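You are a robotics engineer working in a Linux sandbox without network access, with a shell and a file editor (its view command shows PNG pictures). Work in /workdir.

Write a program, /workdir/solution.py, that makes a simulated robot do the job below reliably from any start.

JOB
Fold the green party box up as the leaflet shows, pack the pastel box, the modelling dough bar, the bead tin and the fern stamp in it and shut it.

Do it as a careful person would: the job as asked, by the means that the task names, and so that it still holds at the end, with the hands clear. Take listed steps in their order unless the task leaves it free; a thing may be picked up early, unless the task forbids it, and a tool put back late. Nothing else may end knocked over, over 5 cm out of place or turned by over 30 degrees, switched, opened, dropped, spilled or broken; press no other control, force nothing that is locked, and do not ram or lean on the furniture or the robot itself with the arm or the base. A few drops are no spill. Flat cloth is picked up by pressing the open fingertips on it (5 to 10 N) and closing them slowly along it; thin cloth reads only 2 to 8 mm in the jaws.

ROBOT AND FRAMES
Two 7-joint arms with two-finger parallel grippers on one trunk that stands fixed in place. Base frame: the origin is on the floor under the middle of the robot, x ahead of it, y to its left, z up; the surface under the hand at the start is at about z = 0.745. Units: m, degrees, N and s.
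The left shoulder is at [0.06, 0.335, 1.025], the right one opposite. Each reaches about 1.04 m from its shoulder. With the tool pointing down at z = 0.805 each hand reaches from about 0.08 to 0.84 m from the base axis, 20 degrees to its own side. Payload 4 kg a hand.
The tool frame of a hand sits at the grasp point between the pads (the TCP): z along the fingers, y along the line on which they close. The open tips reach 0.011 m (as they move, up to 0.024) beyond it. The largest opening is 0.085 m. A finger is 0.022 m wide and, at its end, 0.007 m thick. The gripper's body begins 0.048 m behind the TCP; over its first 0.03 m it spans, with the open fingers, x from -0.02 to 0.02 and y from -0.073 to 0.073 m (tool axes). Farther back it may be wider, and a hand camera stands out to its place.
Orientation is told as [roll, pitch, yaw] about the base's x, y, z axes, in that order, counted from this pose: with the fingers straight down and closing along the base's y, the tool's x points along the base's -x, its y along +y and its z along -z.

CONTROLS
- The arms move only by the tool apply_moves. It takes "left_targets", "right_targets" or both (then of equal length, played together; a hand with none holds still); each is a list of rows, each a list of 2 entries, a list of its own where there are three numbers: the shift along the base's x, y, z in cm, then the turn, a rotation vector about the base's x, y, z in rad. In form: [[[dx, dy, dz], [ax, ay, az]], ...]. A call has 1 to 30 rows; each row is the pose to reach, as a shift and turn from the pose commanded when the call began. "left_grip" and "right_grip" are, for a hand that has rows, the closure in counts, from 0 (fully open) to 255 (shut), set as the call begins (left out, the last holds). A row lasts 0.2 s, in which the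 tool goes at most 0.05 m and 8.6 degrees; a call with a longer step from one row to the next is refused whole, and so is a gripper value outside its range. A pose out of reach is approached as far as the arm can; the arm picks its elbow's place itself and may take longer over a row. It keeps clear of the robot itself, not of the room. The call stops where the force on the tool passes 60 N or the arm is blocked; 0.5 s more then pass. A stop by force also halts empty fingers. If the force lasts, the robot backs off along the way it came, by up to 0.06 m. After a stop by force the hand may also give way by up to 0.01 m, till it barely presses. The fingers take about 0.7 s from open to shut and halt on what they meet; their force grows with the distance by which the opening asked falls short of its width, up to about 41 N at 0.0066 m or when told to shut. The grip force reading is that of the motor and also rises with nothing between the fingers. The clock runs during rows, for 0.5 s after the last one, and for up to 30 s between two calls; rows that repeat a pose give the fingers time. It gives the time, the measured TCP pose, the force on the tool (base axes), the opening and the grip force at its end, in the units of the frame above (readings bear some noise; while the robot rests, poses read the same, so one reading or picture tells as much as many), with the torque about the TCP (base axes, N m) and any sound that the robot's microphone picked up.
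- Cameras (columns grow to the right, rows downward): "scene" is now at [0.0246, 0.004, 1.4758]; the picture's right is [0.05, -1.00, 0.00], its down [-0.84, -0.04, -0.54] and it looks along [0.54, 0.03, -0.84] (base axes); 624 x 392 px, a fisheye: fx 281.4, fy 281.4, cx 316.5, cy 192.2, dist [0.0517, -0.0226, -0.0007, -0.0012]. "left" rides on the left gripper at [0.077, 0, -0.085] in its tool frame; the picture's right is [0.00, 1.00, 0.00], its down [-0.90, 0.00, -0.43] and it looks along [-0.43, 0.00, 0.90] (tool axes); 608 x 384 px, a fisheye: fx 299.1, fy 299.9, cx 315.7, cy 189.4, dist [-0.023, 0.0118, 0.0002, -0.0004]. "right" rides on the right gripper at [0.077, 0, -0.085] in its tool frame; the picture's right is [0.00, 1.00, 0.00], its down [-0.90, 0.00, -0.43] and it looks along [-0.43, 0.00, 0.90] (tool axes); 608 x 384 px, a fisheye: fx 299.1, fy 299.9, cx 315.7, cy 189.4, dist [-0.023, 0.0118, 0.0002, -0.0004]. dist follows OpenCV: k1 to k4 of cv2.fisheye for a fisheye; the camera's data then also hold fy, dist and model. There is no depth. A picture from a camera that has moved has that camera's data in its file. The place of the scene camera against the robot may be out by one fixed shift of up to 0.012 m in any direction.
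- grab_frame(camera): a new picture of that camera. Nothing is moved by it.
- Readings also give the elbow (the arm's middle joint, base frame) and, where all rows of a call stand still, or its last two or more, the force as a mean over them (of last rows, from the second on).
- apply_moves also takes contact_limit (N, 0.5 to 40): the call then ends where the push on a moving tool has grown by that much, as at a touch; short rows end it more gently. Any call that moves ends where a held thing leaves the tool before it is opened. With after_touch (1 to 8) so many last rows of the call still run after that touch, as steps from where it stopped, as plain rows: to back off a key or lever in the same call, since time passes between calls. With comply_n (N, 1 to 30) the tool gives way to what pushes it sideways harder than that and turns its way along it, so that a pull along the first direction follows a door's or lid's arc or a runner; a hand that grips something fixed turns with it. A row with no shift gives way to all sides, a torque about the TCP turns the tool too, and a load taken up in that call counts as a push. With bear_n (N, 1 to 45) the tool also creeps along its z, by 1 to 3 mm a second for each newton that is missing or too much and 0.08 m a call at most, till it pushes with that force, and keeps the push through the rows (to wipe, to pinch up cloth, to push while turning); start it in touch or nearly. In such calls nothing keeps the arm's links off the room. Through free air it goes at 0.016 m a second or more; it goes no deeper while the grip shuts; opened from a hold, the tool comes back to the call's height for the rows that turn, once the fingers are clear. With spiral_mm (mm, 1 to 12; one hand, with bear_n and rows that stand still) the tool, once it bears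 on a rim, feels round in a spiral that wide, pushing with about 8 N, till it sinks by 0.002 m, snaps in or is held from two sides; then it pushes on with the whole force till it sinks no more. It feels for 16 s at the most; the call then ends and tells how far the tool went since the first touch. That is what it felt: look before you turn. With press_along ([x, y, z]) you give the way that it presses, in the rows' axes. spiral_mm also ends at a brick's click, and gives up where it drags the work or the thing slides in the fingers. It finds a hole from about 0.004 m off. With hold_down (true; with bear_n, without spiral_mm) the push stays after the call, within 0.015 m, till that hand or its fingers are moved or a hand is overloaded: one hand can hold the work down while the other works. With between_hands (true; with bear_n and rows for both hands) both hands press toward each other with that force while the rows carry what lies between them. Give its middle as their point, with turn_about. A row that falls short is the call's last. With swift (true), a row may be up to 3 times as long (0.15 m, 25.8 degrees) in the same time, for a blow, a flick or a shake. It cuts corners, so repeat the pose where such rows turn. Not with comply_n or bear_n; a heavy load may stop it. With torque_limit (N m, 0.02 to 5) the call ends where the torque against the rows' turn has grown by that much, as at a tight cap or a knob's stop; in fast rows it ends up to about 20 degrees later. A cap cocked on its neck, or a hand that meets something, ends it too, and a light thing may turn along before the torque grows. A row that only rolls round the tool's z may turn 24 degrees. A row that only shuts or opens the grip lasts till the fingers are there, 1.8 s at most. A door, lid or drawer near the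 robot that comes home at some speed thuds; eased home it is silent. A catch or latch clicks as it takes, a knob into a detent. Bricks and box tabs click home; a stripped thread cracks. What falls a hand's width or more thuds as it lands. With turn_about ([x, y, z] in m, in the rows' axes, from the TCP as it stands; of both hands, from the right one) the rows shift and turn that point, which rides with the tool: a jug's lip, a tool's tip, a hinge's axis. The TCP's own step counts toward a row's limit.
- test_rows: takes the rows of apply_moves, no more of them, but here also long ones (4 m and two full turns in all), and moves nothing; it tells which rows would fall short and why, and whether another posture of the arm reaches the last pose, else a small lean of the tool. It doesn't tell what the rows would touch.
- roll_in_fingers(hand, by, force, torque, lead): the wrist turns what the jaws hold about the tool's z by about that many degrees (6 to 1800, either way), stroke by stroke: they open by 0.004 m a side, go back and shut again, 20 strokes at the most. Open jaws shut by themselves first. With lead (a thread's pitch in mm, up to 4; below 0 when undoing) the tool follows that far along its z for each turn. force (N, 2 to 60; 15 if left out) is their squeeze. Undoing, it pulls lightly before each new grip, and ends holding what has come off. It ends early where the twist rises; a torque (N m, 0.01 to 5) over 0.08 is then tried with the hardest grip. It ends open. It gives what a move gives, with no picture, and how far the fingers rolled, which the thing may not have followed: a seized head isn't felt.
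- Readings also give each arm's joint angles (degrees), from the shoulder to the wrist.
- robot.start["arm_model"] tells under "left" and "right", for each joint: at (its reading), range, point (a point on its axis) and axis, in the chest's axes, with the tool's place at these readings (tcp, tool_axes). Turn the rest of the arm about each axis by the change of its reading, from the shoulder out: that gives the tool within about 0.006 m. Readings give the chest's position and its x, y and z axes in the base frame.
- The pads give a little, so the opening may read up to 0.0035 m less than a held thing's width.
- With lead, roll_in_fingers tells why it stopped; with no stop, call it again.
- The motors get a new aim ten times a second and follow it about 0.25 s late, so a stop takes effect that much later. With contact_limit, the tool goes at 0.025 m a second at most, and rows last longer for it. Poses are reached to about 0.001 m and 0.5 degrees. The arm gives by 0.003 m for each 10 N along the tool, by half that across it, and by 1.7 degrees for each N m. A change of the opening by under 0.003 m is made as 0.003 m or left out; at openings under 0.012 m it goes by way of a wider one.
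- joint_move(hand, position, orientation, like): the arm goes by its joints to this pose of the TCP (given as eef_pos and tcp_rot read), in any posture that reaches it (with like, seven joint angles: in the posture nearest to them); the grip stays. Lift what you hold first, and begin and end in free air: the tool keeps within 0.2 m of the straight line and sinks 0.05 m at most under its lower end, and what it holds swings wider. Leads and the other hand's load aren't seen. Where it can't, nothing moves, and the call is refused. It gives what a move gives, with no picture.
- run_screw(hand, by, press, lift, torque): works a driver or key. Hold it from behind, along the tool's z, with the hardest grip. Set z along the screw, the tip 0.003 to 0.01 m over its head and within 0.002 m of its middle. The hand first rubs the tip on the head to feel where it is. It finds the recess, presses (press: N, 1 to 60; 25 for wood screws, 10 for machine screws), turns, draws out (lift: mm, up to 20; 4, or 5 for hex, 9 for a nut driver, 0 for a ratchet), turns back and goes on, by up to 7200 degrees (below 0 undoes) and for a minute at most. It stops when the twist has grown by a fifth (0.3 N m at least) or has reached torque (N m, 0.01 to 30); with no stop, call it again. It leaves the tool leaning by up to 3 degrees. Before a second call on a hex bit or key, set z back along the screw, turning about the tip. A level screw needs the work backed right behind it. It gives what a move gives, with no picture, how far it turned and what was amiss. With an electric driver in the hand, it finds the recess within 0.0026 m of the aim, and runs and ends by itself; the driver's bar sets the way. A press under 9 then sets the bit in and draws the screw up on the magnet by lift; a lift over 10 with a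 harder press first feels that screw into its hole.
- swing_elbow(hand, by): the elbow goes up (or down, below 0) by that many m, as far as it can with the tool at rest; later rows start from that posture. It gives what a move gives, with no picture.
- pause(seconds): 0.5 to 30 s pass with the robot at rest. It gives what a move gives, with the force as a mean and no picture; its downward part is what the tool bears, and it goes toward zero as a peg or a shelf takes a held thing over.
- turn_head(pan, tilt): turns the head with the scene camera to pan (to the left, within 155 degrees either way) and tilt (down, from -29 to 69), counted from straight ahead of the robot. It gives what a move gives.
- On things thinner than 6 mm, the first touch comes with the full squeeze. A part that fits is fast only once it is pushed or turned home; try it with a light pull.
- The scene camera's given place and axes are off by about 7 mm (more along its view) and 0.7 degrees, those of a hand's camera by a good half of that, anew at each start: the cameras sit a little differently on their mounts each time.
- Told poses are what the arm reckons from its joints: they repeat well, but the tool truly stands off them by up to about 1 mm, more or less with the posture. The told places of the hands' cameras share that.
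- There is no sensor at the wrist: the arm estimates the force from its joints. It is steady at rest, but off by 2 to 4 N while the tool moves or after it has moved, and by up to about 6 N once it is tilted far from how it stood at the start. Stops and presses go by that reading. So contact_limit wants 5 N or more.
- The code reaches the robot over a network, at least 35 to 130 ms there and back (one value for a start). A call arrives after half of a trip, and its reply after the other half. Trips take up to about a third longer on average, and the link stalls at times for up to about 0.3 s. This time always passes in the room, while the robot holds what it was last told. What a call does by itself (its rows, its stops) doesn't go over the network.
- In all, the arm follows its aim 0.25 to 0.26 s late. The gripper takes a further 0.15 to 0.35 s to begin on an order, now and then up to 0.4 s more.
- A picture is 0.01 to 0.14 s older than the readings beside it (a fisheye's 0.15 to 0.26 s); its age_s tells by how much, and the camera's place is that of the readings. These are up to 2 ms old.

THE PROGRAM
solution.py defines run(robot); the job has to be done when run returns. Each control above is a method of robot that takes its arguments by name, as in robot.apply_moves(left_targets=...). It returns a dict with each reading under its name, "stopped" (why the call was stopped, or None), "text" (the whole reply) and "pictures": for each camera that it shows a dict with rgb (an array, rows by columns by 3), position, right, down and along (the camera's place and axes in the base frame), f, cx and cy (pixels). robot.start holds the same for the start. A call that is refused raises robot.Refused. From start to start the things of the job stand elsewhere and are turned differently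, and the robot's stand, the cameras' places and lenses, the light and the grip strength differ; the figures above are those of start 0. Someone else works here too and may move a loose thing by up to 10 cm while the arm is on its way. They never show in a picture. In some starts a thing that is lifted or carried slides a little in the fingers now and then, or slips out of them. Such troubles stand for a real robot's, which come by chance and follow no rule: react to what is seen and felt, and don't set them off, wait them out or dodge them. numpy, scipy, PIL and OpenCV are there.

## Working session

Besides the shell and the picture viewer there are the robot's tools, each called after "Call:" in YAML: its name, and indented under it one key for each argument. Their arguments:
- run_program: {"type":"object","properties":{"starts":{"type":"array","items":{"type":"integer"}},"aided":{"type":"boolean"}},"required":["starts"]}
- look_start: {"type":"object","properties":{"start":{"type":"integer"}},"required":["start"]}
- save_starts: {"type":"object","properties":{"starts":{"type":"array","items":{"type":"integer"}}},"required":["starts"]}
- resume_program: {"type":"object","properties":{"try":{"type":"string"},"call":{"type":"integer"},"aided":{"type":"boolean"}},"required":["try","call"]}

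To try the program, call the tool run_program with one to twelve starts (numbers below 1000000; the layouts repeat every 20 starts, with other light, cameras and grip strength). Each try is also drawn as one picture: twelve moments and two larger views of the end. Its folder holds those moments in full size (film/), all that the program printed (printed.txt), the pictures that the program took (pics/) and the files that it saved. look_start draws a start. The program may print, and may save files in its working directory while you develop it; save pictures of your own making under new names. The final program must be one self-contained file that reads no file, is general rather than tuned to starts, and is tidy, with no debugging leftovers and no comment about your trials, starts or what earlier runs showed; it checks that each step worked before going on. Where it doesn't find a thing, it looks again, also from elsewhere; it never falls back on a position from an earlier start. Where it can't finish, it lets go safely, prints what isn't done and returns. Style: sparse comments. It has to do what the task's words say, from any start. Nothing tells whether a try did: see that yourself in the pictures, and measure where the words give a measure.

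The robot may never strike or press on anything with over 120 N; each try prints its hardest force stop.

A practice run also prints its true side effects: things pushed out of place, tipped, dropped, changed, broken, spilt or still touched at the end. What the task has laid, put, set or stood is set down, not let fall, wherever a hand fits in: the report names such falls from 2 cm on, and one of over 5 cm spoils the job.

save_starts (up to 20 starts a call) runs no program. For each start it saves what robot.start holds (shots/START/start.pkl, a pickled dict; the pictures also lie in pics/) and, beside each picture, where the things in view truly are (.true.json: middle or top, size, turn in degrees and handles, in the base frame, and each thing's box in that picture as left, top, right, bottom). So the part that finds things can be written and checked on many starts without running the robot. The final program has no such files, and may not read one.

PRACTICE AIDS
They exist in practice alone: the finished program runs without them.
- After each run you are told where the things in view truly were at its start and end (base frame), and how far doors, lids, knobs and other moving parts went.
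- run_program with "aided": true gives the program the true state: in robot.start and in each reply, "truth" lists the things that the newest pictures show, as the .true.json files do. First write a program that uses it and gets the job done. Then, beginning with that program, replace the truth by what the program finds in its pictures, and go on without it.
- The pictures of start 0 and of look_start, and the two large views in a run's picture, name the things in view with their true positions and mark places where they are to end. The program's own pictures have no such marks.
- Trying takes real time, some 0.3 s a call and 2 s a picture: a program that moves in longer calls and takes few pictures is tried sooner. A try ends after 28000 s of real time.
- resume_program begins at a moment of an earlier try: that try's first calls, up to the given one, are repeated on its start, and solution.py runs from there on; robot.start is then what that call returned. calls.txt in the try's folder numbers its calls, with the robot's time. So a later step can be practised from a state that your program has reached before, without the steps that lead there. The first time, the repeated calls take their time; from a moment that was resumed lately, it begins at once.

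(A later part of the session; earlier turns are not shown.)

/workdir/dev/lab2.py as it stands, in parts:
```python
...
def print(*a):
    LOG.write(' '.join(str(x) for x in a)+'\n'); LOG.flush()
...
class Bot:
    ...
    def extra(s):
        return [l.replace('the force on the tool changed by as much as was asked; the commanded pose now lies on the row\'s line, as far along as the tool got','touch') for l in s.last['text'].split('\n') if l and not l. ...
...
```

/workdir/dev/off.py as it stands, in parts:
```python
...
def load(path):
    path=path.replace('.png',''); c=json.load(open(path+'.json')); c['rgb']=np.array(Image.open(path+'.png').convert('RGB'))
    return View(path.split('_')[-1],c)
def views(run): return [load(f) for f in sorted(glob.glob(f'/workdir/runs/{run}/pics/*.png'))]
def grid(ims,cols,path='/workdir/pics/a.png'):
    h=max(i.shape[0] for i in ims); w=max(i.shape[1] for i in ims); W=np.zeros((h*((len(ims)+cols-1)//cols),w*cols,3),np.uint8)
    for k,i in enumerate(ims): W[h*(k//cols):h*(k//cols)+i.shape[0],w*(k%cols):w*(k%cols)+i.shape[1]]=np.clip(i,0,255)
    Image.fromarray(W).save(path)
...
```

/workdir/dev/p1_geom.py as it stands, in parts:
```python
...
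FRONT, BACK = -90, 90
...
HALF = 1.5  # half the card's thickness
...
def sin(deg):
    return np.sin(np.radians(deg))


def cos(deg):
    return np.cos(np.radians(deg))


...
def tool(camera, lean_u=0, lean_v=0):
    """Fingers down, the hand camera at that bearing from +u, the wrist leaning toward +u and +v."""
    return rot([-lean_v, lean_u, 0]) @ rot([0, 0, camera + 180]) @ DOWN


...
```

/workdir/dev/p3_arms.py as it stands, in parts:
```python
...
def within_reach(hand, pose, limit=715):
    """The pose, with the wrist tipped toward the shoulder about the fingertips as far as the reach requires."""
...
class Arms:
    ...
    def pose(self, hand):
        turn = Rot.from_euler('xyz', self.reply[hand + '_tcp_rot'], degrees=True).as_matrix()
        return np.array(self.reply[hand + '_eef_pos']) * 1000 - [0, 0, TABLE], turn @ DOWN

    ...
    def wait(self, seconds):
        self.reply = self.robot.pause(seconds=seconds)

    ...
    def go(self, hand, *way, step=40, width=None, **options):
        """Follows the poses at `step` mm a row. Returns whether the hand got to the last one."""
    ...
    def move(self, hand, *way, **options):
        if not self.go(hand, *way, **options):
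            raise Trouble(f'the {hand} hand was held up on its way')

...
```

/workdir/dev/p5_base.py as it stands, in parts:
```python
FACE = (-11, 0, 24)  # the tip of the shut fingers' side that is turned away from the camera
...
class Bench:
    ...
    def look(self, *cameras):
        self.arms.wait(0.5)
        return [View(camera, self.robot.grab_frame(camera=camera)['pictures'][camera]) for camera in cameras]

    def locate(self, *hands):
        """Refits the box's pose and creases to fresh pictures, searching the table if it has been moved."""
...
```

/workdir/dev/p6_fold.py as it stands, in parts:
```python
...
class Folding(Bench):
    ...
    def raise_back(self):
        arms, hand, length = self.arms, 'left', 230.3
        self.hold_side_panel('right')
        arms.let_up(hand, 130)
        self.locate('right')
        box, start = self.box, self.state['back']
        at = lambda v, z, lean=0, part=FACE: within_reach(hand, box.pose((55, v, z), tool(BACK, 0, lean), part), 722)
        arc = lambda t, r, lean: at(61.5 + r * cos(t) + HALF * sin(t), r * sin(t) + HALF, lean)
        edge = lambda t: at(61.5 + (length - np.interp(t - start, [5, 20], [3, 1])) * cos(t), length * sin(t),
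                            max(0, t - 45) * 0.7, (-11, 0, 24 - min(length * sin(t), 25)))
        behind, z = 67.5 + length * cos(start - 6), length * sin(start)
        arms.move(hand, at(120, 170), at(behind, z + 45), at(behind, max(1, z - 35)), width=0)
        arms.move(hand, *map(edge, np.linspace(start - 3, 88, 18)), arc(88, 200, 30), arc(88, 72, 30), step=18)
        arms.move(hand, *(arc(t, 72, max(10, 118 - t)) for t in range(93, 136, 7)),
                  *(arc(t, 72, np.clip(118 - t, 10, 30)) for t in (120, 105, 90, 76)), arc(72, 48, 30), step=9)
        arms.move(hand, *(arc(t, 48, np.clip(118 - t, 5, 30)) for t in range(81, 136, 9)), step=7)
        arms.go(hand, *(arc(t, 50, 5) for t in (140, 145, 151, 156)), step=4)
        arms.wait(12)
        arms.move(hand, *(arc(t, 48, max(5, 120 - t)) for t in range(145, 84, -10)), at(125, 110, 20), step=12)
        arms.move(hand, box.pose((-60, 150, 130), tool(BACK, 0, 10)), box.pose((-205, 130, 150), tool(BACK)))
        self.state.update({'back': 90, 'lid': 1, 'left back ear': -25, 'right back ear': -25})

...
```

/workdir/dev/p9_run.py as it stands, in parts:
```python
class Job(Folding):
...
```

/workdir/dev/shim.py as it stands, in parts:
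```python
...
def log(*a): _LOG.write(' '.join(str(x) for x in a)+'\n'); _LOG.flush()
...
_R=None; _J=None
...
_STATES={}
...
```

```bash
cd /workdir; cat dev/off.py dev/geo.py; ./V 050_start12 165 200
```

```text
import glob,json,pickle,time,sys
from PIL import Image
exec(''.join(open(f).read() for f in sorted(glob.glob('/workdir/dev/p[0-8]_*.py'))))
np.set_printoptions(precision=1, suppress=True, linewidth=220)
def load(path):
    path=path.replace('.png',''); c=json.load(open(path+'.json')); c['rgb']=np.array(Image.open(path+'.png').convert('RGB'))
    return View(path.split('_')[-1],c)
def views(run): return [load(f) for f in sorted(glob.glob(f'/workdir/runs/{run}/pics/*.png'))]
def grid(ims,cols,path='/workdir/pics/a.png'):
    h=max(i.shape[0] for i in ims); w=max(i.shape[1] for i in ims); W=np.zeros((h*((len(ims)+cols-1)//cols),w*cols,3),np.uint8)
    for k,i in enumerate(ims): W[h*(k//cols):h*(k//cols)+i.shape[0],w*(k%cols):w*(k%cols)+i.shape[1]]=np.clip(i,0,255)
    Image.fromarray(W).save(path)
def overlay(v,st,z=1,crop=False):
    (o,p,t,n),vis=match_edges(v,st,2.5); px=silhouette(v,st)[1]
    im=cv2.resize(v.rgb,None,fx=z,fy=z,interpolation=cv2.INTER_CUBIC).clip(0,255).astype(np.uint8).copy()
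    for q in px: cv2.circle(im,tuple(np.round((q+.5)*z-.5).astype(int).tolist()),0,(255,255,0),-1)
    for q in t: cv2.circle(im,tuple(np.round((q+.5)*z-.5).astype(int).tolist()),0 if z<2 else 1,(255,0,255),-1)
    if crop:
        a=np.maximum(((px.min(0)-15)*z).astype(int),0); b=((px.max(0)+15)*z).astype(int); im=im[a[1]:b[1],a[0]:b[0]]
    return im
def mnt(st,c): return np.array([st[c,i] for i in range(6)])
import sys,cv2
exec(open('/workdir/dev/lab2.py').read().replace("LOG=open('log.txt','w')","LOG=sys.stdout"))
from scipy.spatial import cKDTree
def sym(p): return p+[(-u,v) for u,v in p[::-1]]
def mir(p): return [(-u,v) for u,v in p]
P={'base':(None,None,sym([(98.3,-61.5),(98.3,61.5)])),
 'F':('base',((0,-61.5),(-1,0)),sym([(95,-119.5),(95,-61.5)])),
 'B':('base',((0,61.5),(1,0)),sym([(95,61.5),(95,120.5)])),
 'L':('B',((0,120.5),(1,0)),sym([(87.3,120.5),(87.3,240.5)])),
 'T':('L',((0,240.5),(1,0)),sym([(82,240.5),(82,275),(77,287),(65,292)]))}
for s,k in(('r',1),('l',-1)):
    m=(lambda p:p) if k>0 else mir
    ear=[(95,64),(152,64),(152,101),(128,115),(95,117)]
    P[s+'be']=('B',((95*k,0),(0,-k)),m(ear)); P[s+'fe']=('F',((95*k,0),(0,-k)),m([(u,-v) for u,v in ear]))
    P[s+'o']=('base',((98.3*k,0),(0,-k)),m([(98.3,-61.5),(157.5,-61.5),(157.5,61.5),(98.3,61.5)]))
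    P[s+'t']=(s+'o',((157.5*k,0),(0,-k)),m([(157.5,-58),(164.7,-58),(164.7,58),(157.5,58)]))
    P[s+'i']=(s+'t',((164.7*k,0),(0,-k)),m([(164.7,-58),(221,-55),(221,55),(164.7,58)]))
    P[s+'w']=('L',((87.3*k,0),(0,-k)),m([(87.3,122),(100,126),(112,136),(125,154),(136,175),(136,214),(87.3,231)]))
def frames(A):
    T={}
    for n,(par,h,poly) in P.items():
        if par is None: T[n]=(np.eye(3),np.array([0,0,1.5])); continue
        R,t=T[par]; o=np.array([*h[0],0.]); D=rot([*h[1],0],A.get(n,0))
        T[n]=(R@D,R@(o-D@o)+t)
    return T
def box(x0,x1,y0,y1,z0,z1,d=3):
    g=np.stack(np.meshgrid(*[np.linspace(a,b,max(2,int((b-a)/d)+1)) for a,b in((x0,x1),(y0,y1),(z0,z1))]),-1).reshape(-1,3)
    return g[(g==g.min(0)).any(1)|(g==g.max(0)).any(1)]
def link(a,b,r,hx):
    return np.vstack([box(-hx,hx,y-r,y+r,z-r*.7,z+r*.7,4) for y,z in np.linspace(a,b,12)])
def tipz(w): return np.interp(w,[0,20,42,64,85],[24,23.8,22,17.8,11])
def gripper(w):
    t=tipz(w); h=w/2; parts={}
    ky,kz=np.interp(w,[0,42,85],[56,62,63]),np.interp(w,[0,42,85],[-66,-72,-78])
    for k in(1,-1):
        f=lambda g:g*[1,k,1]
        parts['pad%+d'%k]=f(box(-11,11,h,h+6.5,t-37,t,2))
        parts['fing%+d'%k]=f(np.vstack([box(-8,8,h+6.5,h+13,t-40,t-6),box(-13,13,h+2,h+31,t-54,t-44)]))
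        parts['knu%+d'%k]=f(np.vstack([link((h+25,t-50),(ky,kz),7,13),link((h+7,t-48),(12,-75),5,13),link((ky,kz),(32,-90),7,13),link(((h+7)*.7+3.6,(t-48)*.7-22),(12,-75),5,19)]))
    a=np.linspace(0,6.28,48)
    cyl=lambda r,z0,z1:np.array([(r*np.cos(q),r*np.sin(q),z) for q in a for z in np.arange(z0,z1,6)])
    parts['palm']=box(-19,19,-36,36,-95,-50,5)
    parts['body']=np.vstack([cyl(37,-150,-95),cyl(47,-330,-150)])
    parts['cam']=np.vstack([box(66,96,-14,14,-116,-87),box(36,70,-12,12,-125,-112)]); parts['block']=box(-57,-32,-16,16,-135,-84)
    return parts
def world(pose,w): return {n:g@pose[1].T+pose[0] for n,g in gripper(w).items()}
def bp(q,R,off=(0,0,24)): return np.array(q,float)-R@np.array(off,float),R
def pdist(pts,poly):
    poly=np.array(poly,float); q=pts[:,:2]; d=np.full(len(q),1e9); ins=np.zeros(len(q),bool)
    for a,b in zip(poly,np.roll(poly,-1,0)):
        e=b-a; t=np.clip((q-a)@e/(e@e),0,1); d=np.minimum(d,np.linalg.norm(q-a-t[:,None]*e,axis=1))
        ins^=((a[1]>q[:,1])!=(b[1]>q[:,1]))&(q[:,0]<a[0]+(q[:,1]-a[1])*e[0]/(e[1]+1e-12))
    z=np.abs(pts[:,2])-1.5
    return np.where(ins,z,np.hypot(d,np.maximum(z,0)))
FR=[Frame(.45,.13,-90),Frame(.45,.25,-90),Frame(.45,.33,-75)]
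def chk(tag,A,lim=6,sw=40,**hands):
    T=frames(A); out=[]; W={}
    for h,(pose,w) in hands.items():
        W[h]=world(pose,w); s=[]
        for n,(R,t) in T.items():
            d={k:pdist((g-t)@R,P[n][2]).min() for k,g in W[h].items()}
            s+=[f'{n}/{k}:{v:.0f}' for k,v in d.items() if v<lim and not(n=='base' and k[:3] in('pad','fin'))]
        s+=[f'table/{k}:{g[:,2].min():.0f}' for k,g in W[h].items() if g[:,2].min()<lim+3 and k[:3] not in('pad','fin')]
        for F in FR:
            wp=(F.p(pose[0]),F.R@pose[1]); q,_=posture(h,wp,sw); n=np.linalg.norm(wp[0]-.3095*wp[1][:,2]-shoulder(h))
            if n>.728 or q[3]>142 or q[5]>113 or abs(q[6])>170: s.append(f'[y{F.o[1]} d={n:.3f} q4={q[3]:.0f} q6={q[5]:.0f} q7={q[6]:.0f}]')
        out.append(h[0]+': '+' '.join(s))
    if len(W)==2:
        a,b=[np.vstack(list(x.values())) for x in W.values()]; out.append('hands %.0f'%cKDTree(a).query(b)[0].min())
    print(tag,'|',' | '.join(out))
def draw(A,views=((0,89),(0,5),(90,5),(-35,30)),s=1.1,size=400,centre=(0,0,70),**hands):
    T=frames(A); ims=[]
    for az,el in views:
        V=(rot([0,0,1],az)@rot([1,0,0],90-el)).T; im=np.full((size,size,3),255,np.uint8)
        pr=lambda X:(((X-centre)@V.T)[:,:2]*[s,-s]+size/2).astype(np.int32)
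        for (h,(pose,w)),c in zip(hands.items(),((200,60,60),(60,60,200))):
            for g in world(pose,w).values():
                for x,y in pr(g):
                    if 0<=x<size and 0<=y<size: im[y,x]=c
        for n,(R,t) in T.items(): cv2.polylines(im,[pr(np.c_[P[n][2],np.zeros(len(P[n][2]))]@R.T+t)],True,(0,140,0),1,cv2.LINE_AA)
        ims.append(im)
    return np.hstack(ims)
S=(-11,0,24); O=(0,0,11)
171 raise_back>hold_side_panel>press R (194 -10 2) F(5 -4 36) w85 d(0,1,-0.3)
172 raise_back L (-17 6 10) F(-0 1 -1) w85 d(-1,1,-0.3)
173 . L (-18 6 140) F(-1 -0 1) w85 
176 LOCATE right 0.88 [403.4 258.3 -98.2] d(-2,1,-0.3) sd [0.3 0.2 0.1] front=92 back=22 lfe=-20 rfe=-23 |
177 . L (54 300 54) F(-1 2 -0) w0 d(-2,1,-0.2)
179 . L (55 76 70) F(-1 -0 7) w0 d(-2,1,-0.3) B=62 L=76
181 . L (55 92 51) F(-2 6 19) w0 d(-2,1,-0.2) B=70 L=43
182 . L (54 42 36) F(-0 4 4) w0 d(-2,1,-0.3) B=133 F=82 L=36
183 . L (54 36 30) F(-2 10 20) w0 d(-2,0,0.1) B=142 F=77 L=24 rbe=-9
185 . L (55 135 107) F(1 1 0) w0 B=93 L=32 rbe=-13
186 . L (-206 130 151) F(0 3 0) w0 lbe=-13
194 LOCATE left 0.51 [403.3 261.7 -97.9] d(2,1,-0.1) sd [0.3 0.3 0.1] front=91 back=94 lid=1 lbe=-18 lfe=-22 rbe=-23 rfe=-24 |
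195 fold_ears>fold_ear L (-115 113 14) F(-1 2 -0) w0 d(2,1,-0.2)
197 . L (-73 16 14) F(-3 3 -2) w0 B=78 lbe=122 lw=73
198 . L (-53 38 15) F(-6 1 3) w0 d(1,2,-0.2) TILT2 B=73 F=86 lbe=157 lw=120
199 . L (-134 -3 93) F(-0 0 1) w0 d(1,2,-0.5) lbe=81 lw=49
200 . L (-119 -109 16) F(-1 0 2) w0 d(1,2,-0.6) sw-8 n280 q[1, 28, 19, 139, 155, -19, 38]
```

```bash
cd /workdir; cat > R <<'E'
#!/bin/bash
# ./R run call extra.py : build for resume_program; extra.py defines STEP(j)
cd /workdir
python3 - "$@" <<'P' > dev/_resume.py
import sys,pickle,glob
d=sorted(glob.glob(f'/workdir/runs/*{sys.argv[1]}'))[-1]; n=int(sys.argv[2]); S=pickle.load(open(d+'/states.pkl','rb'))
k=max(c for c in S if c<=n); print('_N0=%d'%n); print('_STATE=',{a:(round(float(b),3) if not isinstance(b,(dict,list,tuple)) else b) for a,b in S[k].items()})
print(open(sys.argv[3]).read())
print('''def DEV(robot):
    _R.n=_N0; j=Job(robot); j.state.update(_STATE); _STATES[_N0]=dict(j.state); pickle.dump(_STATES,open('states.pkl','wb')); STEP(j)''')
P
./B dev/_resume.py
E
chmod +x R
cat > dev/x.py <<'E'
def STEP(self):
    arms, hand, length = self.arms, 'left', 230.3
    box, start = self.box, self.state['back']
    at = lambda v, z, lean=0, part=FACE: within_reach(hand, box.pose((55, v, z), tool(BACK, 0, lean), part), 722)
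    arc = lambda t, r, lean: at(61.5 + r * cos(t) + HALF * sin(t), r * sin(t) + HALF, lean)
    edge = lambda t: at(61.5 + (length - np.interp(t - start, [5, 20], [3, 1])) * cos(t), length * sin(t),
                        max(0, t - 45) * 0.7, (-11, 0, 24 - min(length * sin(t), 25)))
    behind, z = 67.5 + length * cos(start - 6), length * sin(start)
    arms.move(hand, at(120, 170), at(behind, z + 45), at(behind, max(1, z - 35)), width=0)
    for t in np.linspace(start - 3, 88, 18):
        arms.move(hand, edge(t), step=18); log('t',round(t),_R.A['B'],_R.A['L'],_R.A.get('T'))
    self.look('scene')
    for r in (200,170,140,110,72):
        arms.move(hand, arc(88, r, 30), step=18); log('r',r,_R.A['B'],_R.A['L'],_R.A.get('T'))
E
./R 050_start12 176 dev/x.py; sed -n 170,180p runs/050_start12/calls.txt | cut -c1-200
```

```text
991 solution.py
170 297.6 s apply_moves
171 298.6 s apply_moves
172 300.4 s apply_moves
173 302.5 s apply_moves
174 303.6 s pause
175 303.7 s grab_frame
176 303.8 s grab_frame
177 306.6 s apply_moves
178 311.2 s apply_moves
179 313.2 s apply_moves
180 317.8 s apply_moves
```

Call:
resume_program:
  try: "050_start12"
  call: 176
  aided: true

```text
start 12: the program ran to its end; ended at 329 s after 26 calls; force stops 0; side effects: party box lid is still touched; party box right inner is still touched; picture: runs/051_start12/film.png
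truly, at the start (base frame, m): green party box middle [0.413, 0.293, 0.746], turned 1.0 degrees; pastel box middle [0.531, -0.136, 0.762], turned -169.0 degrees; green party box inside top [0.413, 0.297, 0.748], turned 1.0 degrees; modelling dough bar middle [0.442, -0.153, 0.763], turned -176.0 degrees; bead tin middle [0.52, -0.044, 0.762], turned -177.0 degrees; fern stamp middle [0.428, -0.058, 0.763], turned -166.0 degrees; green party box right wall top middle [0.574, 0.295, 0.746], turned to 0.0 degrees (shut 90.0, open 0.0); green party box right back ear middle [0.534, 0.384, 0.746], turned to 0.0 degrees (shut 90.0, open 0.0); green party box right outer wall middle [0.541, 0.295, 0.746], turned to 0.0 degrees (shut 90.0, open 0.0); green party box right inner wall middle [0.606, 0.296, 0.746], turned to 0.0 degrees (shut 90.0, open 0.0); party favours board middle [0.481, -0.088, 0.749], turned -172.0 degrees; green party box right lid wing middle [0.519, 0.476, 0.746], turned to 0.0 degrees (shut 90.0, open 0.0); green party box right front ear middle [0.537, 0.205, 0.746], turned to -0.0 degrees (shut 90.0, open 0.0); green party box back wall middle [0.412, 0.384, 0.746], turned to -0.0 degrees (shut 90.0, open 0.0); party box leaflet middle [0.827, 0.334, 0.878], turned -86.0 degrees; green party box lid middle [0.41, 0.473, 0.746], turned to 0.0 degrees (shut 90.0, open 0.0)
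truly, at the end (base frame, m): green party box middle [0.404, 0.26, 0.747], turned -98.0 degrees; pastel box middle [0.531, -0.136, 0.762], turned -169.0 degrees; green party box inside top [0.408, 0.259, 0.748], turned -98.0 degrees; modelling dough bar middle [0.442, -0.153, 0.763], turned -176.0 degrees; bead tin middle [0.52, -0.044, 0.762], turned -177.0 degrees; fern stamp middle [0.428, -0.058, 0.763], turned -166.0 degrees; green party box right inner wall middle [0.377, 0.068, 0.746], turned to 0.4 degrees (shut 90.0, open 0.0); green party box right wall top middle [0.382, 0.1, 0.746], turned to -0.4 degrees (shut 90.0, open 0.0); green party box right outer wall middle [0.386, 0.133, 0.747], turned to 0.0 degrees (shut 90.0, open 0.0); green party box right lid wing middle [0.427, 0.146, 0.849], turned to 0.4 degrees (shut 90.0, open 0.0); green party box lid middle [0.443, 0.254, 0.848], turned to 58.9 degrees (shut 90.0, open 0.0); green party box back wall middle [0.474, 0.25, 0.775], turned to 72.4 degrees (shut 90.0, open 0.0); green party box right back ear middle [0.456, 0.129, 0.773], turned to 0.3 degrees (shut 90.0, open 0.0); green party box right front ear middle [0.318, 0.149, 0.774], turned to -16.6 degrees (shut 90.0, open 0.0); green party box tuck flap middle [0.387, 0.262, 0.912], turned to 1.1 degrees (shut 90.0, open 0.0); green party box front wall middle [0.342, 0.268, 0.776], turned to 88.2 degrees (shut 90.0, open 0.0)
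truly, parts that move: green party box right wall top turns from 90 (shut) to 0 (open) degrees: 0 at the start, -0.4 to 1.4 on the way, -0.4 at the end; green party box right back ear turns from 90 (shut) to 0 (open) degrees: 0 at the start, 0 to 0.3 on the way, 0.3 at the end; green party box right outer wall turns from 90 (shut) to 0 (open) degrees: 0 at the start, -0.7 to 0.6 on the way, 0 at the end; green party box right inner wall turns from 90 (shut) to 0 (open) degrees: 0 at the start, -0.1 to 0.5 on the way, 0.4 at the end; green party box right lid wing turns from 90 (shut) to 0 (open) degrees: 0 at the start, 0 to 0.5 on the way, 0.4 at the end; green party box right front ear turns from 90 (shut) to 0 (open) degrees: -0 at the start, -34.4 to -0 on the way, -16.6 at the end; green party box back wall turns from 90 (shut) to 0 (open) degrees: -0 at the start, -0 to 78.3 on the way, 72.4 at the end; green party box lid turns from 90 (shut) to 0 (open) degrees: 0 at the start, -0.6 to 58.9 on the way, 58.9 at the end
```

```bash
cd /workdir; cat runs/051_start12/log.txt | cut -c1-150 | sed 's/STEP//' | paste - - | cut -c1-170; ./V 050_start12 95 135
```

```text
177 DEV> L (54 300 53) F(1 2 0) w0 d(-1,1,0.1) B=22 F=88 lfe=-17 rfe=-17  	178 DEV> L (55 289 53) F(0 6 1) w0 d(-1,0,0.1)   
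t 19 21.8 -0.6 -0.0	179 DEV> L (55 282 68) F(-1 4 2) w0 d(-1,0,0.1)   
t 23 21.8 -0.6 -0.0	180 DEV> L (54 275 82) F(-1 4 1) w0 d(-1,0,0.1)   
t 28 21.8 0.1 -0.0	181 DEV> L (54 267 96) F(-0 3 0) w0 d(-1,0,0.1)   
t 32 21.8 1.1 -0.0	182 DEV> L (54 259 109) F(-2 4 2) w0 d(-1,0,0.1)   
t 36 21.8 1.9 0.0	183 DEV> L (54 250 122) F(-1 2 0) w0 d(-1,0,0.1) L=3  
t 40 21.8 2.7 0.1	184 DEV> L (55 239 134) F(-0 4 0) w0 d(-1,0,0.1)   
t 44 21.8 3.5 0.3	185 DEV> L (55 226 145) F(-0 4 2) w0 d(-1,0,0.1)   
t 48 21.8 4.5 0.6	186 DEV> L (54 214 154) F(-1 2 1) w0 d(-1,0,0.1) L=5  
t 52 21.8 5.2 0.9	187 DEV> L (54 200 164) F(-2 2 2) w0 d(-1,0,0.1)   
t 56 21.8 5.8 1.2	188 DEV> L (54 184 172) F(-1 2 -0) w0 d(-1,0,0.1)   
t 60 21.8 7.0 1.5	189 DEV> L (54 169 179) F(-0 2 1) w0 d(-1,0,0.1) L=8  
t 64 21.8 7.5 1.6	190 DEV> L (54 152 186) F(-0 2 3) w0 d(-1,0,0.1)   
t 68 21.8 8.5 1.9	191 DEV> L (54 136 191) F(-3 3 0) w0 d(-1,0,0.1)   
t 72 21.8 8.7 2.0	192 DEV> L (54 119 195) F(0 3 1) w0 d(-1,0,0.1)   
t 76 21.8 8.8 2.0	193 DEV> L (54 102 199) F(-2 2 1) w0 d(-1,0,0.1)   
t 80 21.8 8.7 2.0	194 DEV> L (54 85 201) F(-0 2 0) w0 d(-1,0,0.1)   
t 84 21.8 8.5 2.0	195 DEV> L (54 68 202) F(-2 1 2) w0 d(-2,0,0.1)   
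t 88 21.8 8.4 2.0	198 DEV> L (54 80 195) F(-1 2 2) w0 d(-2,0,0.1)   
r 200 21.8 7.4 2.0	199 DEV> L (54 80 173) F(-4 1 19) w0 d(-2,0,0.1) B=78 L=14  
r 170 78.3 13.7 1.5	200 DEV> L (54 78 135) F(-0 2 4) w0 d(-2,0,0.1) B=54 L=53  
r 140 54.5 53.1 1.2	201 DEV> L (54 77 105) F(-1 2 2) w0 d(-2,0,0.1) B=62  
r 110 61.6 51.1 1.1	202 DEV> L (55 76 69) F(-0 3 8) w0 d(-2,0,0.1) B=72 L=59  
r 72 72.4 58.9 1.1	
 cal ['right', 'right', 'right'] 0.97 [408.6 258.4 -98.1 -0.4 -0.3 0.6 -2.6 -1.5 0.5] (409.0, 259.0, (-98.7), 0)
 cal ['scene'] 1.00 [ 0.1 0.2 0.9 4.5 5.3 11.2] (409.0, 259.0, (-98.7), 0)
107 LOCATE 0.95 [408.5 258.4 -98.1] d(-1,0,-0.6) sd [0.4 0.5 0.1] |
113 crease_back>press L (-30 90 4) F(-1 -0 36) w86 d(-1,0,-0.6)
116 LOCATE right 0.96 [407.3 260. -98.1] d(1,2,-0.6) sd [0.1 0.2 0.1] |
121 crease_back>bite R (30 -97 3) F(2 -8 4) w43 d(1,2,-0.6)
122 crease_back R (31 8 167) F(5 -4 5) w43 d(2,35,-0.0) TILT63 B=62 F=8 lo=2
124 . R (29 -117 131) F(2 0 1) w42 d(1,5,-0.3) TILT18 B=18 F=0
125 . L (-28 87 12) F(-1 2 1) w85 d(2,2,-0.6) TILT20
126 . L (-28 86 73) F(1 2 -0) w85 TILT20
127 crease_back>press L (-15 13 13) F(-1 3 2) w85 d(1,-2,-0.6) B=22
132 . L (-14 13 3) F(-2 9 42) w86 
 scan back (22.0, 28.0)
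```

```bash
cd /workdir
python3 - <<'E'
import re
p='/workdir/dev/p6_fold.py'; s=open(p).read()
a=s.index("        arms.move(hand, *map(edge, np.linspace(start - 3, 88, 18))"); b=s.index("        arms.go(hand, *(arc(t, 50, 5)")
s=s[:a]+'''        arms.move(hand, *map(edge, np.linspace(start - 3, 88, 18)), *(arc(t, 202, 32) for t in range(88, 124, 5)),
                  step=18)
        # Only a fingertip that stands steeply on the card slides over the creases without catching.
        arms.move(hand, arc(123, 100, 35), step=18)
        arms.move(hand, arc(123, 44, 35), arc(128, 47, 15), arc(135, 48, 5), step=8)
'''+s[b:]
open(p,'w').write(s)
E
cat > dev/x.py <<'E'
def STEP(self):
    arms, hand, length = self.arms, 'left', 230.3
    box, start = self.box, self.state['back']
    at = lambda v, z, lean=0, part=FACE: within_reach(hand, box.pose((55, v, z), tool(BACK, 0, lean), part), 722)
    arc = lambda t, r, lean: at(61.5 + r * cos(t) + HALF * sin(t), r * sin(t) + HALF, lean)
    edge = lambda t: at(61.5 + (length - np.interp(t - start, [5, 20], [3, 1])) * cos(t), length * sin(t),
                        max(0, t - 45) * 0.7, (-11, 0, 24 - min(length * sin(t), 25)))
    behind, z = 67.5 + length * cos(start - 6), length * sin(start)
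    arms.move(hand, at(120, 170), at(behind, z + 45), at(behind, max(1, z - 35)), width=0)
    arms.move(hand, *map(edge, np.linspace(start - 3, 88, 18)), *(arc(t, 202, 32) for t in range(88, 124, 5)), step=18)
    self.look('scene')
    for r in (190,182,176,170,160,140,100,75,66,60,54,44):
        arms.move(hand, arc(123, r, 35), step=4 if r>165 or r<70 else 18); log('r',r,_R.A['B'],_R.A['L'],_R.A.get('T'))
    arms.move(hand, arc(128, 47, 15), arc(135, 48, 5), step=8)
    arms.go(hand, *(arc(t, 50, 5) for t in (140, 145, 151, 156)), step=4)
    arms.wait(12)
    arms.move(hand, *(arc(t, 48, max(5, 120 - t)) for t in range(145, 84, -10)), at(125, 110, 20), step=12)
    arms.move(hand, box.pose((-60, 150, 130), tool(BACK, 0, 10)), box.pose((-205, 130, 150), tool(BACK)))
    self.state.update({'back': 90, 'lid': 1, 'left back ear': -25, 'right back ear': -25})
    self.locate()
E
./R 050_start12 176 dev/x.py
python3 - <<'E'
exec(open('/workdir/dev/off.py').read())
ims=[]
for s in (1,4,5,6,12,15):
    v=views(f'048_start{s}')[-1]; ims.append(v.rgb)
grid(ims,3)
E
python3 -c "
import json
for s in range(20):
    T=json.load(open(f'/workdir/shots/{s}/pics/000_scene.true.json')); T=T if isinstance(T,list) else T.get('things',T)
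    print(s,[(t['name'][:6],[round(x*1000) for x in t['size']]) for t in T if 'green' not in t['name'] and 'leaf' not in t['name']])
" | sort -k2 | awk '{ $1=""; print }' | tr -d "[]()',"| tr ' ' '\n' | paste -sd' ' | sed 's/ \([a-z]\)/\n\1/g' | sort | uniq -c
```

```text
998 solution.py
      1 
     20 bead
     20 fern
     20 modell 66 32 18
     17 party  190 210 9 
     20 pastel 72 48 17
     18 s 44 30 18
      2 s 44 30 18 
     20 t 56 40 17
```

Call:
resume_program:
  try: "050_start12"
  call: 176
  aided: true

```text
start 12: the program ran to its end; ended at 353 s after 24 calls; force stops 0; side effects: party box right inner is still touched; picture: runs/052_start12/film.png
truly, at the start (base frame, m): green party box middle [0.413, 0.293, 0.746], turned 1.0 degrees; pastel box middle [0.531, -0.136, 0.762], turned -169.0 degrees; green party box inside top [0.413, 0.297, 0.748], turned 1.0 degrees; modelling dough bar middle [0.442, -0.153, 0.763], turned -176.0 degrees; bead tin middle [0.52, -0.044, 0.762], turned -177.0 degrees; fern stamp middle [0.428, -0.058, 0.763], turned -166.0 degrees; green party box right wall top middle [0.574, 0.295, 0.746], turned to 0.0 degrees (shut 90.0, open 0.0); green party box right back ear middle [0.534, 0.384, 0.746], turned to 0.0 degrees (shut 90.0, open 0.0); green party box right outer wall middle [0.541, 0.295, 0.746], turned to 0.0 degrees (shut 90.0, open 0.0); green party box right inner wall middle [0.606, 0.296, 0.746], turned to 0.0 degrees (shut 90.0, open 0.0); party favours board middle [0.481, -0.088, 0.749], turned -172.0 degrees; green party box right lid wing middle [0.519, 0.476, 0.746], turned to 0.0 degrees (shut 90.0, open 0.0); green party box right front ear middle [0.537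, 0.205, 0.746], turned to -0.0 degrees (shut 90.0, open 0.0); green party box back wall middle [0.412, 0.384, 0.746], turned to -0.0 degrees (shut 90.0, open 0.0); party box leaflet middle [0.827, 0.334, 0.878], turned -86.0 degrees; green party box lid middle [0.41, 0.473, 0.746], turned to 0.0 degrees (shut 90.0, open 0.0)
truly, at the end (base frame, m): green party box middle [0.403, 0.26, 0.747], turned -98.0 degrees; pastel box middle [0.531, -0.136, 0.762], turned -169.0 degrees; green party box inside top [0.407, 0.259, 0.748], turned -98.0 degrees; modelling dough bar middle [0.442, -0.153, 0.763], turned -176.0 degrees; bead tin middle [0.52, -0.044, 0.762], turned -177.0 degrees; fern stamp middle [0.428, -0.058, 0.763], turned -166.0 degrees; green party box right inner wall middle [0.377, 0.068, 0.746], turned to 0.4 degrees (shut 90.0, open 0.0); green party box right wall top middle [0.382, 0.101, 0.746], turned to -0.4 degrees (shut 90.0, open 0.0); green party box right outer wall middle [0.386, 0.133, 0.747], turned to -0.0 degrees (shut 90.0, open 0.0); green party box right front ear middle [0.317, 0.149, 0.774], turned to -16.6 degrees (shut 90.0, open 0.0); green party box right back ear middle [0.456, 0.131, 0.775], turned to -15.2 degrees (shut 90.0, open 0.0); green party box left lid wing middle [0.48, 0.359, 0.867], turned to 0.4 degrees (shut 90.0, open 0.0); green party box right lid wing middle [0.451, 0.144, 0.867], turned to 0.4 degrees (shut 90.0, open 0.0); green party box left back ear middle [0.488, 0.371, 0.775], turned to -15.2 degrees (shut 90.0, open 0.0); party favours board middle [0.481, -0.088, 0.749], turned -172.0 degrees; green party box front wall middle [0.341, 0.268, 0.776], turned to 88.2 degrees (shut 90.0, open 0.0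)
truly, parts that move: green party box right wall top turns from 90 (shut) to 0 (open) degrees: 0 at the start, -0.4 to 0 on the way, -0.4 at the end; green party box right back ear turns from 90 (shut) to 0 (open) degrees: 0 at the start, -32.7 to 0.3 on the way, -15.2 at the end; green party box right outer wall turns from 90 (shut) to 0 (open) degrees: 0 at the start, 0 to 0 on the way, -0 at the end; green party box right inner wall turns from 90 (shut) to 0 (open) degrees: 0 at the start, 0 to 0.4 on the way, 0.4 at the end; green party box right lid wing turns from 90 (shut) to 0 (open) degrees: 0 at the start, 0 to 0.4 on the way, 0.4 at the end; green party box right front ear turns from 90 (shut) to 0 (open) degrees: -0 at the start, -16.7 to -0 on the way, -16.6 at the end; green party box back wall turns from 90 (shut) to 0 (open) degrees: -0 at the start, -0 to 149.2 on the way, 88.6 at the end; green party box lid turns from 90 (shut) to 0 (open) degrees: 0 at the start, -0.6 to 8.2 on the way, 0.9 at the end
```

View /workdir/pics/a.png

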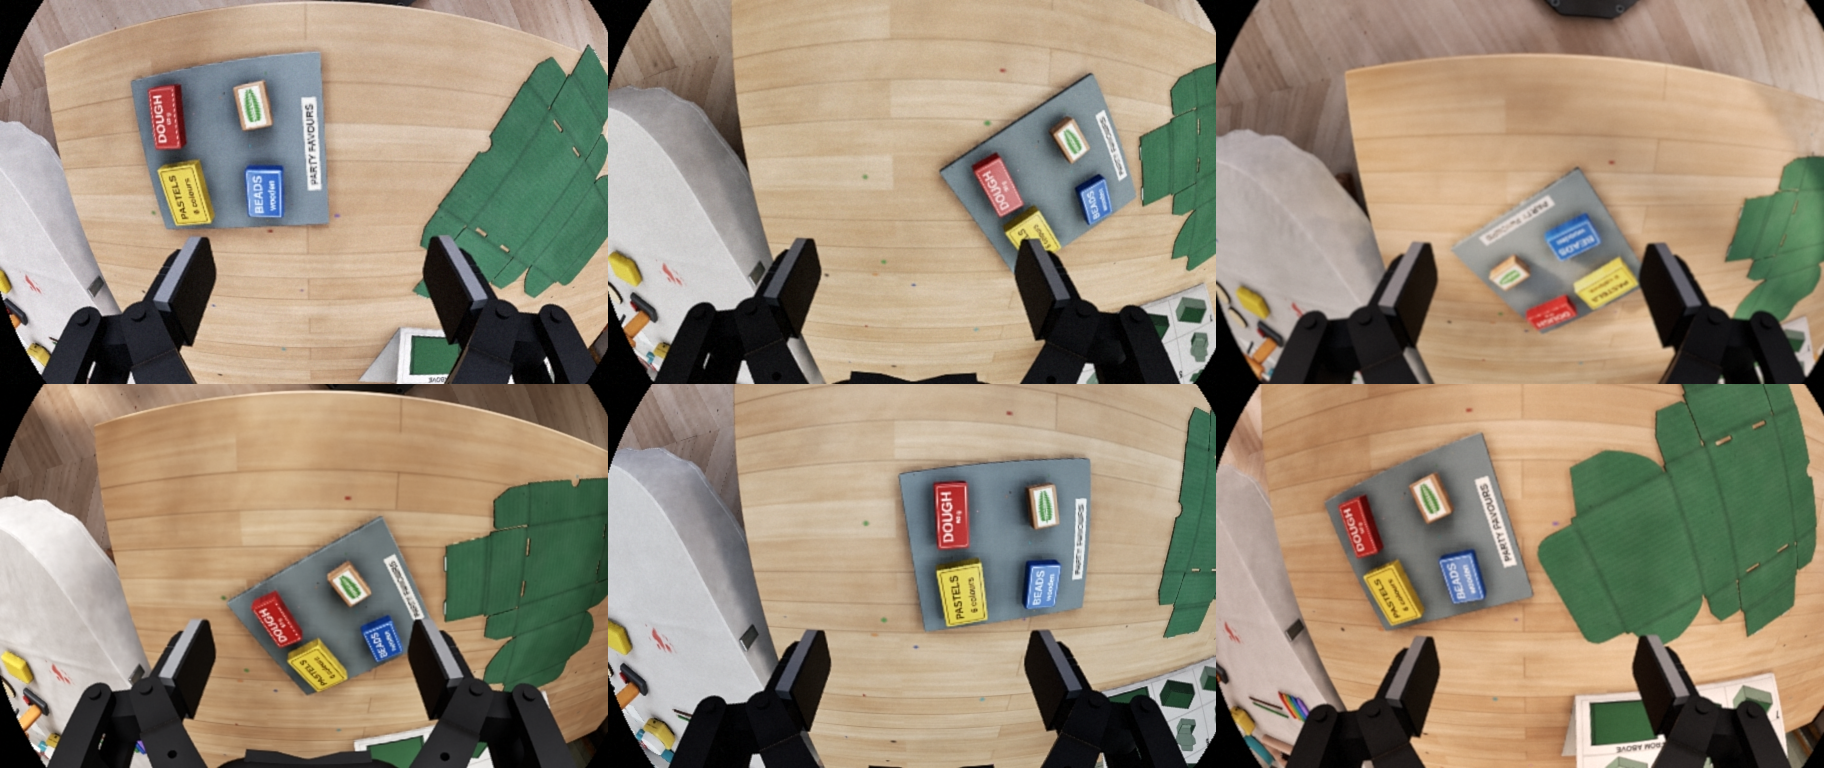

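```bash
cd /workdir; cat runs/052_start12/log.txt | grep -v '^r ' | sed 's/STEP//;s/DEV>//;s/w0 d([^)]*)//' | cut -c1-120; python3 - <<'E'
import json,numpy as np
for s in range(20):
    T=json.load(open(f'/workdir/shots/{s}/pics/000_scene.true.json')); T=T if isinstance(T,list) else T.get('things',T)
    D={t['name'].split()[0]+t['name'].split()[1][:1]:t for t in T if 'green' not in t['name']}
    if s==0: print(D['pastelb'])
    key='centre' if 'centre' in D['pastelb'] else 'middle'
    p=D['pastelb']; b=D.get('partyf')
    print(s,' '.join('%s(%.0f %.0f %.0f)'%(k[:2],D[k][key][0]*1000,D[k][key][1]*1000,D[k]['yaw']) for k in ('pastelb','modellingd','beadt','ferns','partyf') if k in D))
E
```

```text
177  L (54 300 53) F(1 1 1)  B=22 F=88 lfe=-17 rfe=-17  
179  L (54 -37 165) F(-1 -0 3)  B=118 L=8  
182  L (54 -30 154) F(-1 -1 3)    
183  L (54 -26 148) F(-1 0 3)    
184  L (54 -23 143) F(-1 0 4)  L=6  
185  L (54 -20 137) F(-1 1 4)  B=120  
186  L (54 -14 128) F(-1 1 2)    
187  L (54 -4 112) F(-1 -0 2)    
188  L (54 19 79) F(-2 -0 2)    
189  L (54 32 58) F(-1 2 5)  B=122 L=3  
190  L (54 37 51) F(0 2 4)    
191  L (54 40 46) F(-0 -0 4)    
192  L (54 44 41) F(-2 -0 4)    
193  L (54 49 33) F(0 2 5)    
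194  L (55 42 34) F(0 6 2)  B=134 L=1  
195  L (54 36 30) F(-3 11 19)  B=142 rbe=-10  
197  L (54 137 107) F(-1 2 0)  B=89 rbe=-15  
198  L (-206 131 150) F(-1 1 2)  lbe=-15  
200 LOCATE 0.93 [402.8 259.5 -97.3] d(-0,0,-0.4) sd [0.4 0.6 0.2] front=94 back=88 lid=2 lbe=-25 lfe=-17 rbe=-24 rfe=-22
{'name': 'pastel box', 'centre': [0.576, -0.27, 0.762], 'size': [0.072, 0.048, 0.017], 'yaw': 160.0, 'tilt': 0, 'foot_top_z': [0.754, 0.771], 'box': [401, 164, 421, 187]}
0 pa(576 -270 160) mo(492 -237 153) be(615 -185 152) fe(529 -149 163) pa(559 -203 157)
1 pa(519 -328 -174) mo(430 -336 179) be(517 -235 178) fe(424 -240 -171) pa(474 -275 -177)
2 pa(468 -280 52) mo(525 -210 45) be(536 -343 44) fe(598 -273 55) pa(537 -284 49)
3 pa(494 -185 115) mo(458 -102 108) be(582 -153 107) fe(547 -67 118) pa(530 -125 112)
4 pa(579 -38 -141) mo(508 -93 -148) be(527 39 -149) fe(452 -15 -138) pa(513 -18 -144)
5 pa(650 -81 -51) mo(705 -153 -58) be(573 -133 -59) fe(627 -209 -48)
6 pa(651 -175 -146) mo(576 -223 -153) be(607 -93 -154) fe(527 -141 -143) pa(587 -149 -149)
7 pa(554 -205 -86) mo(558 -295 -93) be(461 -203 -94) fe(462 -296 -83) pa(499 -248 -89)
8 pa(553 -140 81) mo(568 -51 74) be(643 -162 73) fe(662 -71 84) pa(615 -110 78)
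9 pa(488 -163 -135) mo(423 -225 -142) be(428 -91 -143) fe(359 -153 -132) pa(420 -150 -138)
10 pa(540 -73 -80) mo(554 -162 -87) be(447 -82 -88) fe(458 -174 -77) pa(490 -122 -83)
11 pa(444 -101 -26) mo(524 -142 -33) be(396 -182 -34) fe(478 -226 -23)
12 pa(531 -136 -169) mo(442 -153 -176) be(520 -44 -177) fe(428 -58 -166) pa(481 -88 -172)
13 pa(336 -249 100) mo(322 -160 93) be(429 -240 92) fe(417 -147 103) pa(385 -200 97)
14 pa(598 -128 -114) mo(560 -210 -121) be(516 -84 -122) fe(475 -167 -111) pa(530 -141 -117)
15 pa(534 -346 -161) mo(449 -374 -168) be(512 -256 -169) fe(422 -282 -158) pa(479 -305 -164)
16 pa(542 -228 -172) mo(452 -240 -179) be(536 -136 -180) fe(444 -144 -169) pa(495 -177 -175)
17 pa(507 -208 -103) mo(485 -296 -110) be(418 -180 -111) fe(392 -269 -100) pa(442 -234 -106)
18 pa(543 -355 162) mo(458 -326 155) be(579 -270 154) fe(492 -236 165) pa(523 -289 159)
19 pa(511 -138 -13) mo(599 -160 -20) be(483 -226 -21) fe(572 -252 -10)
```

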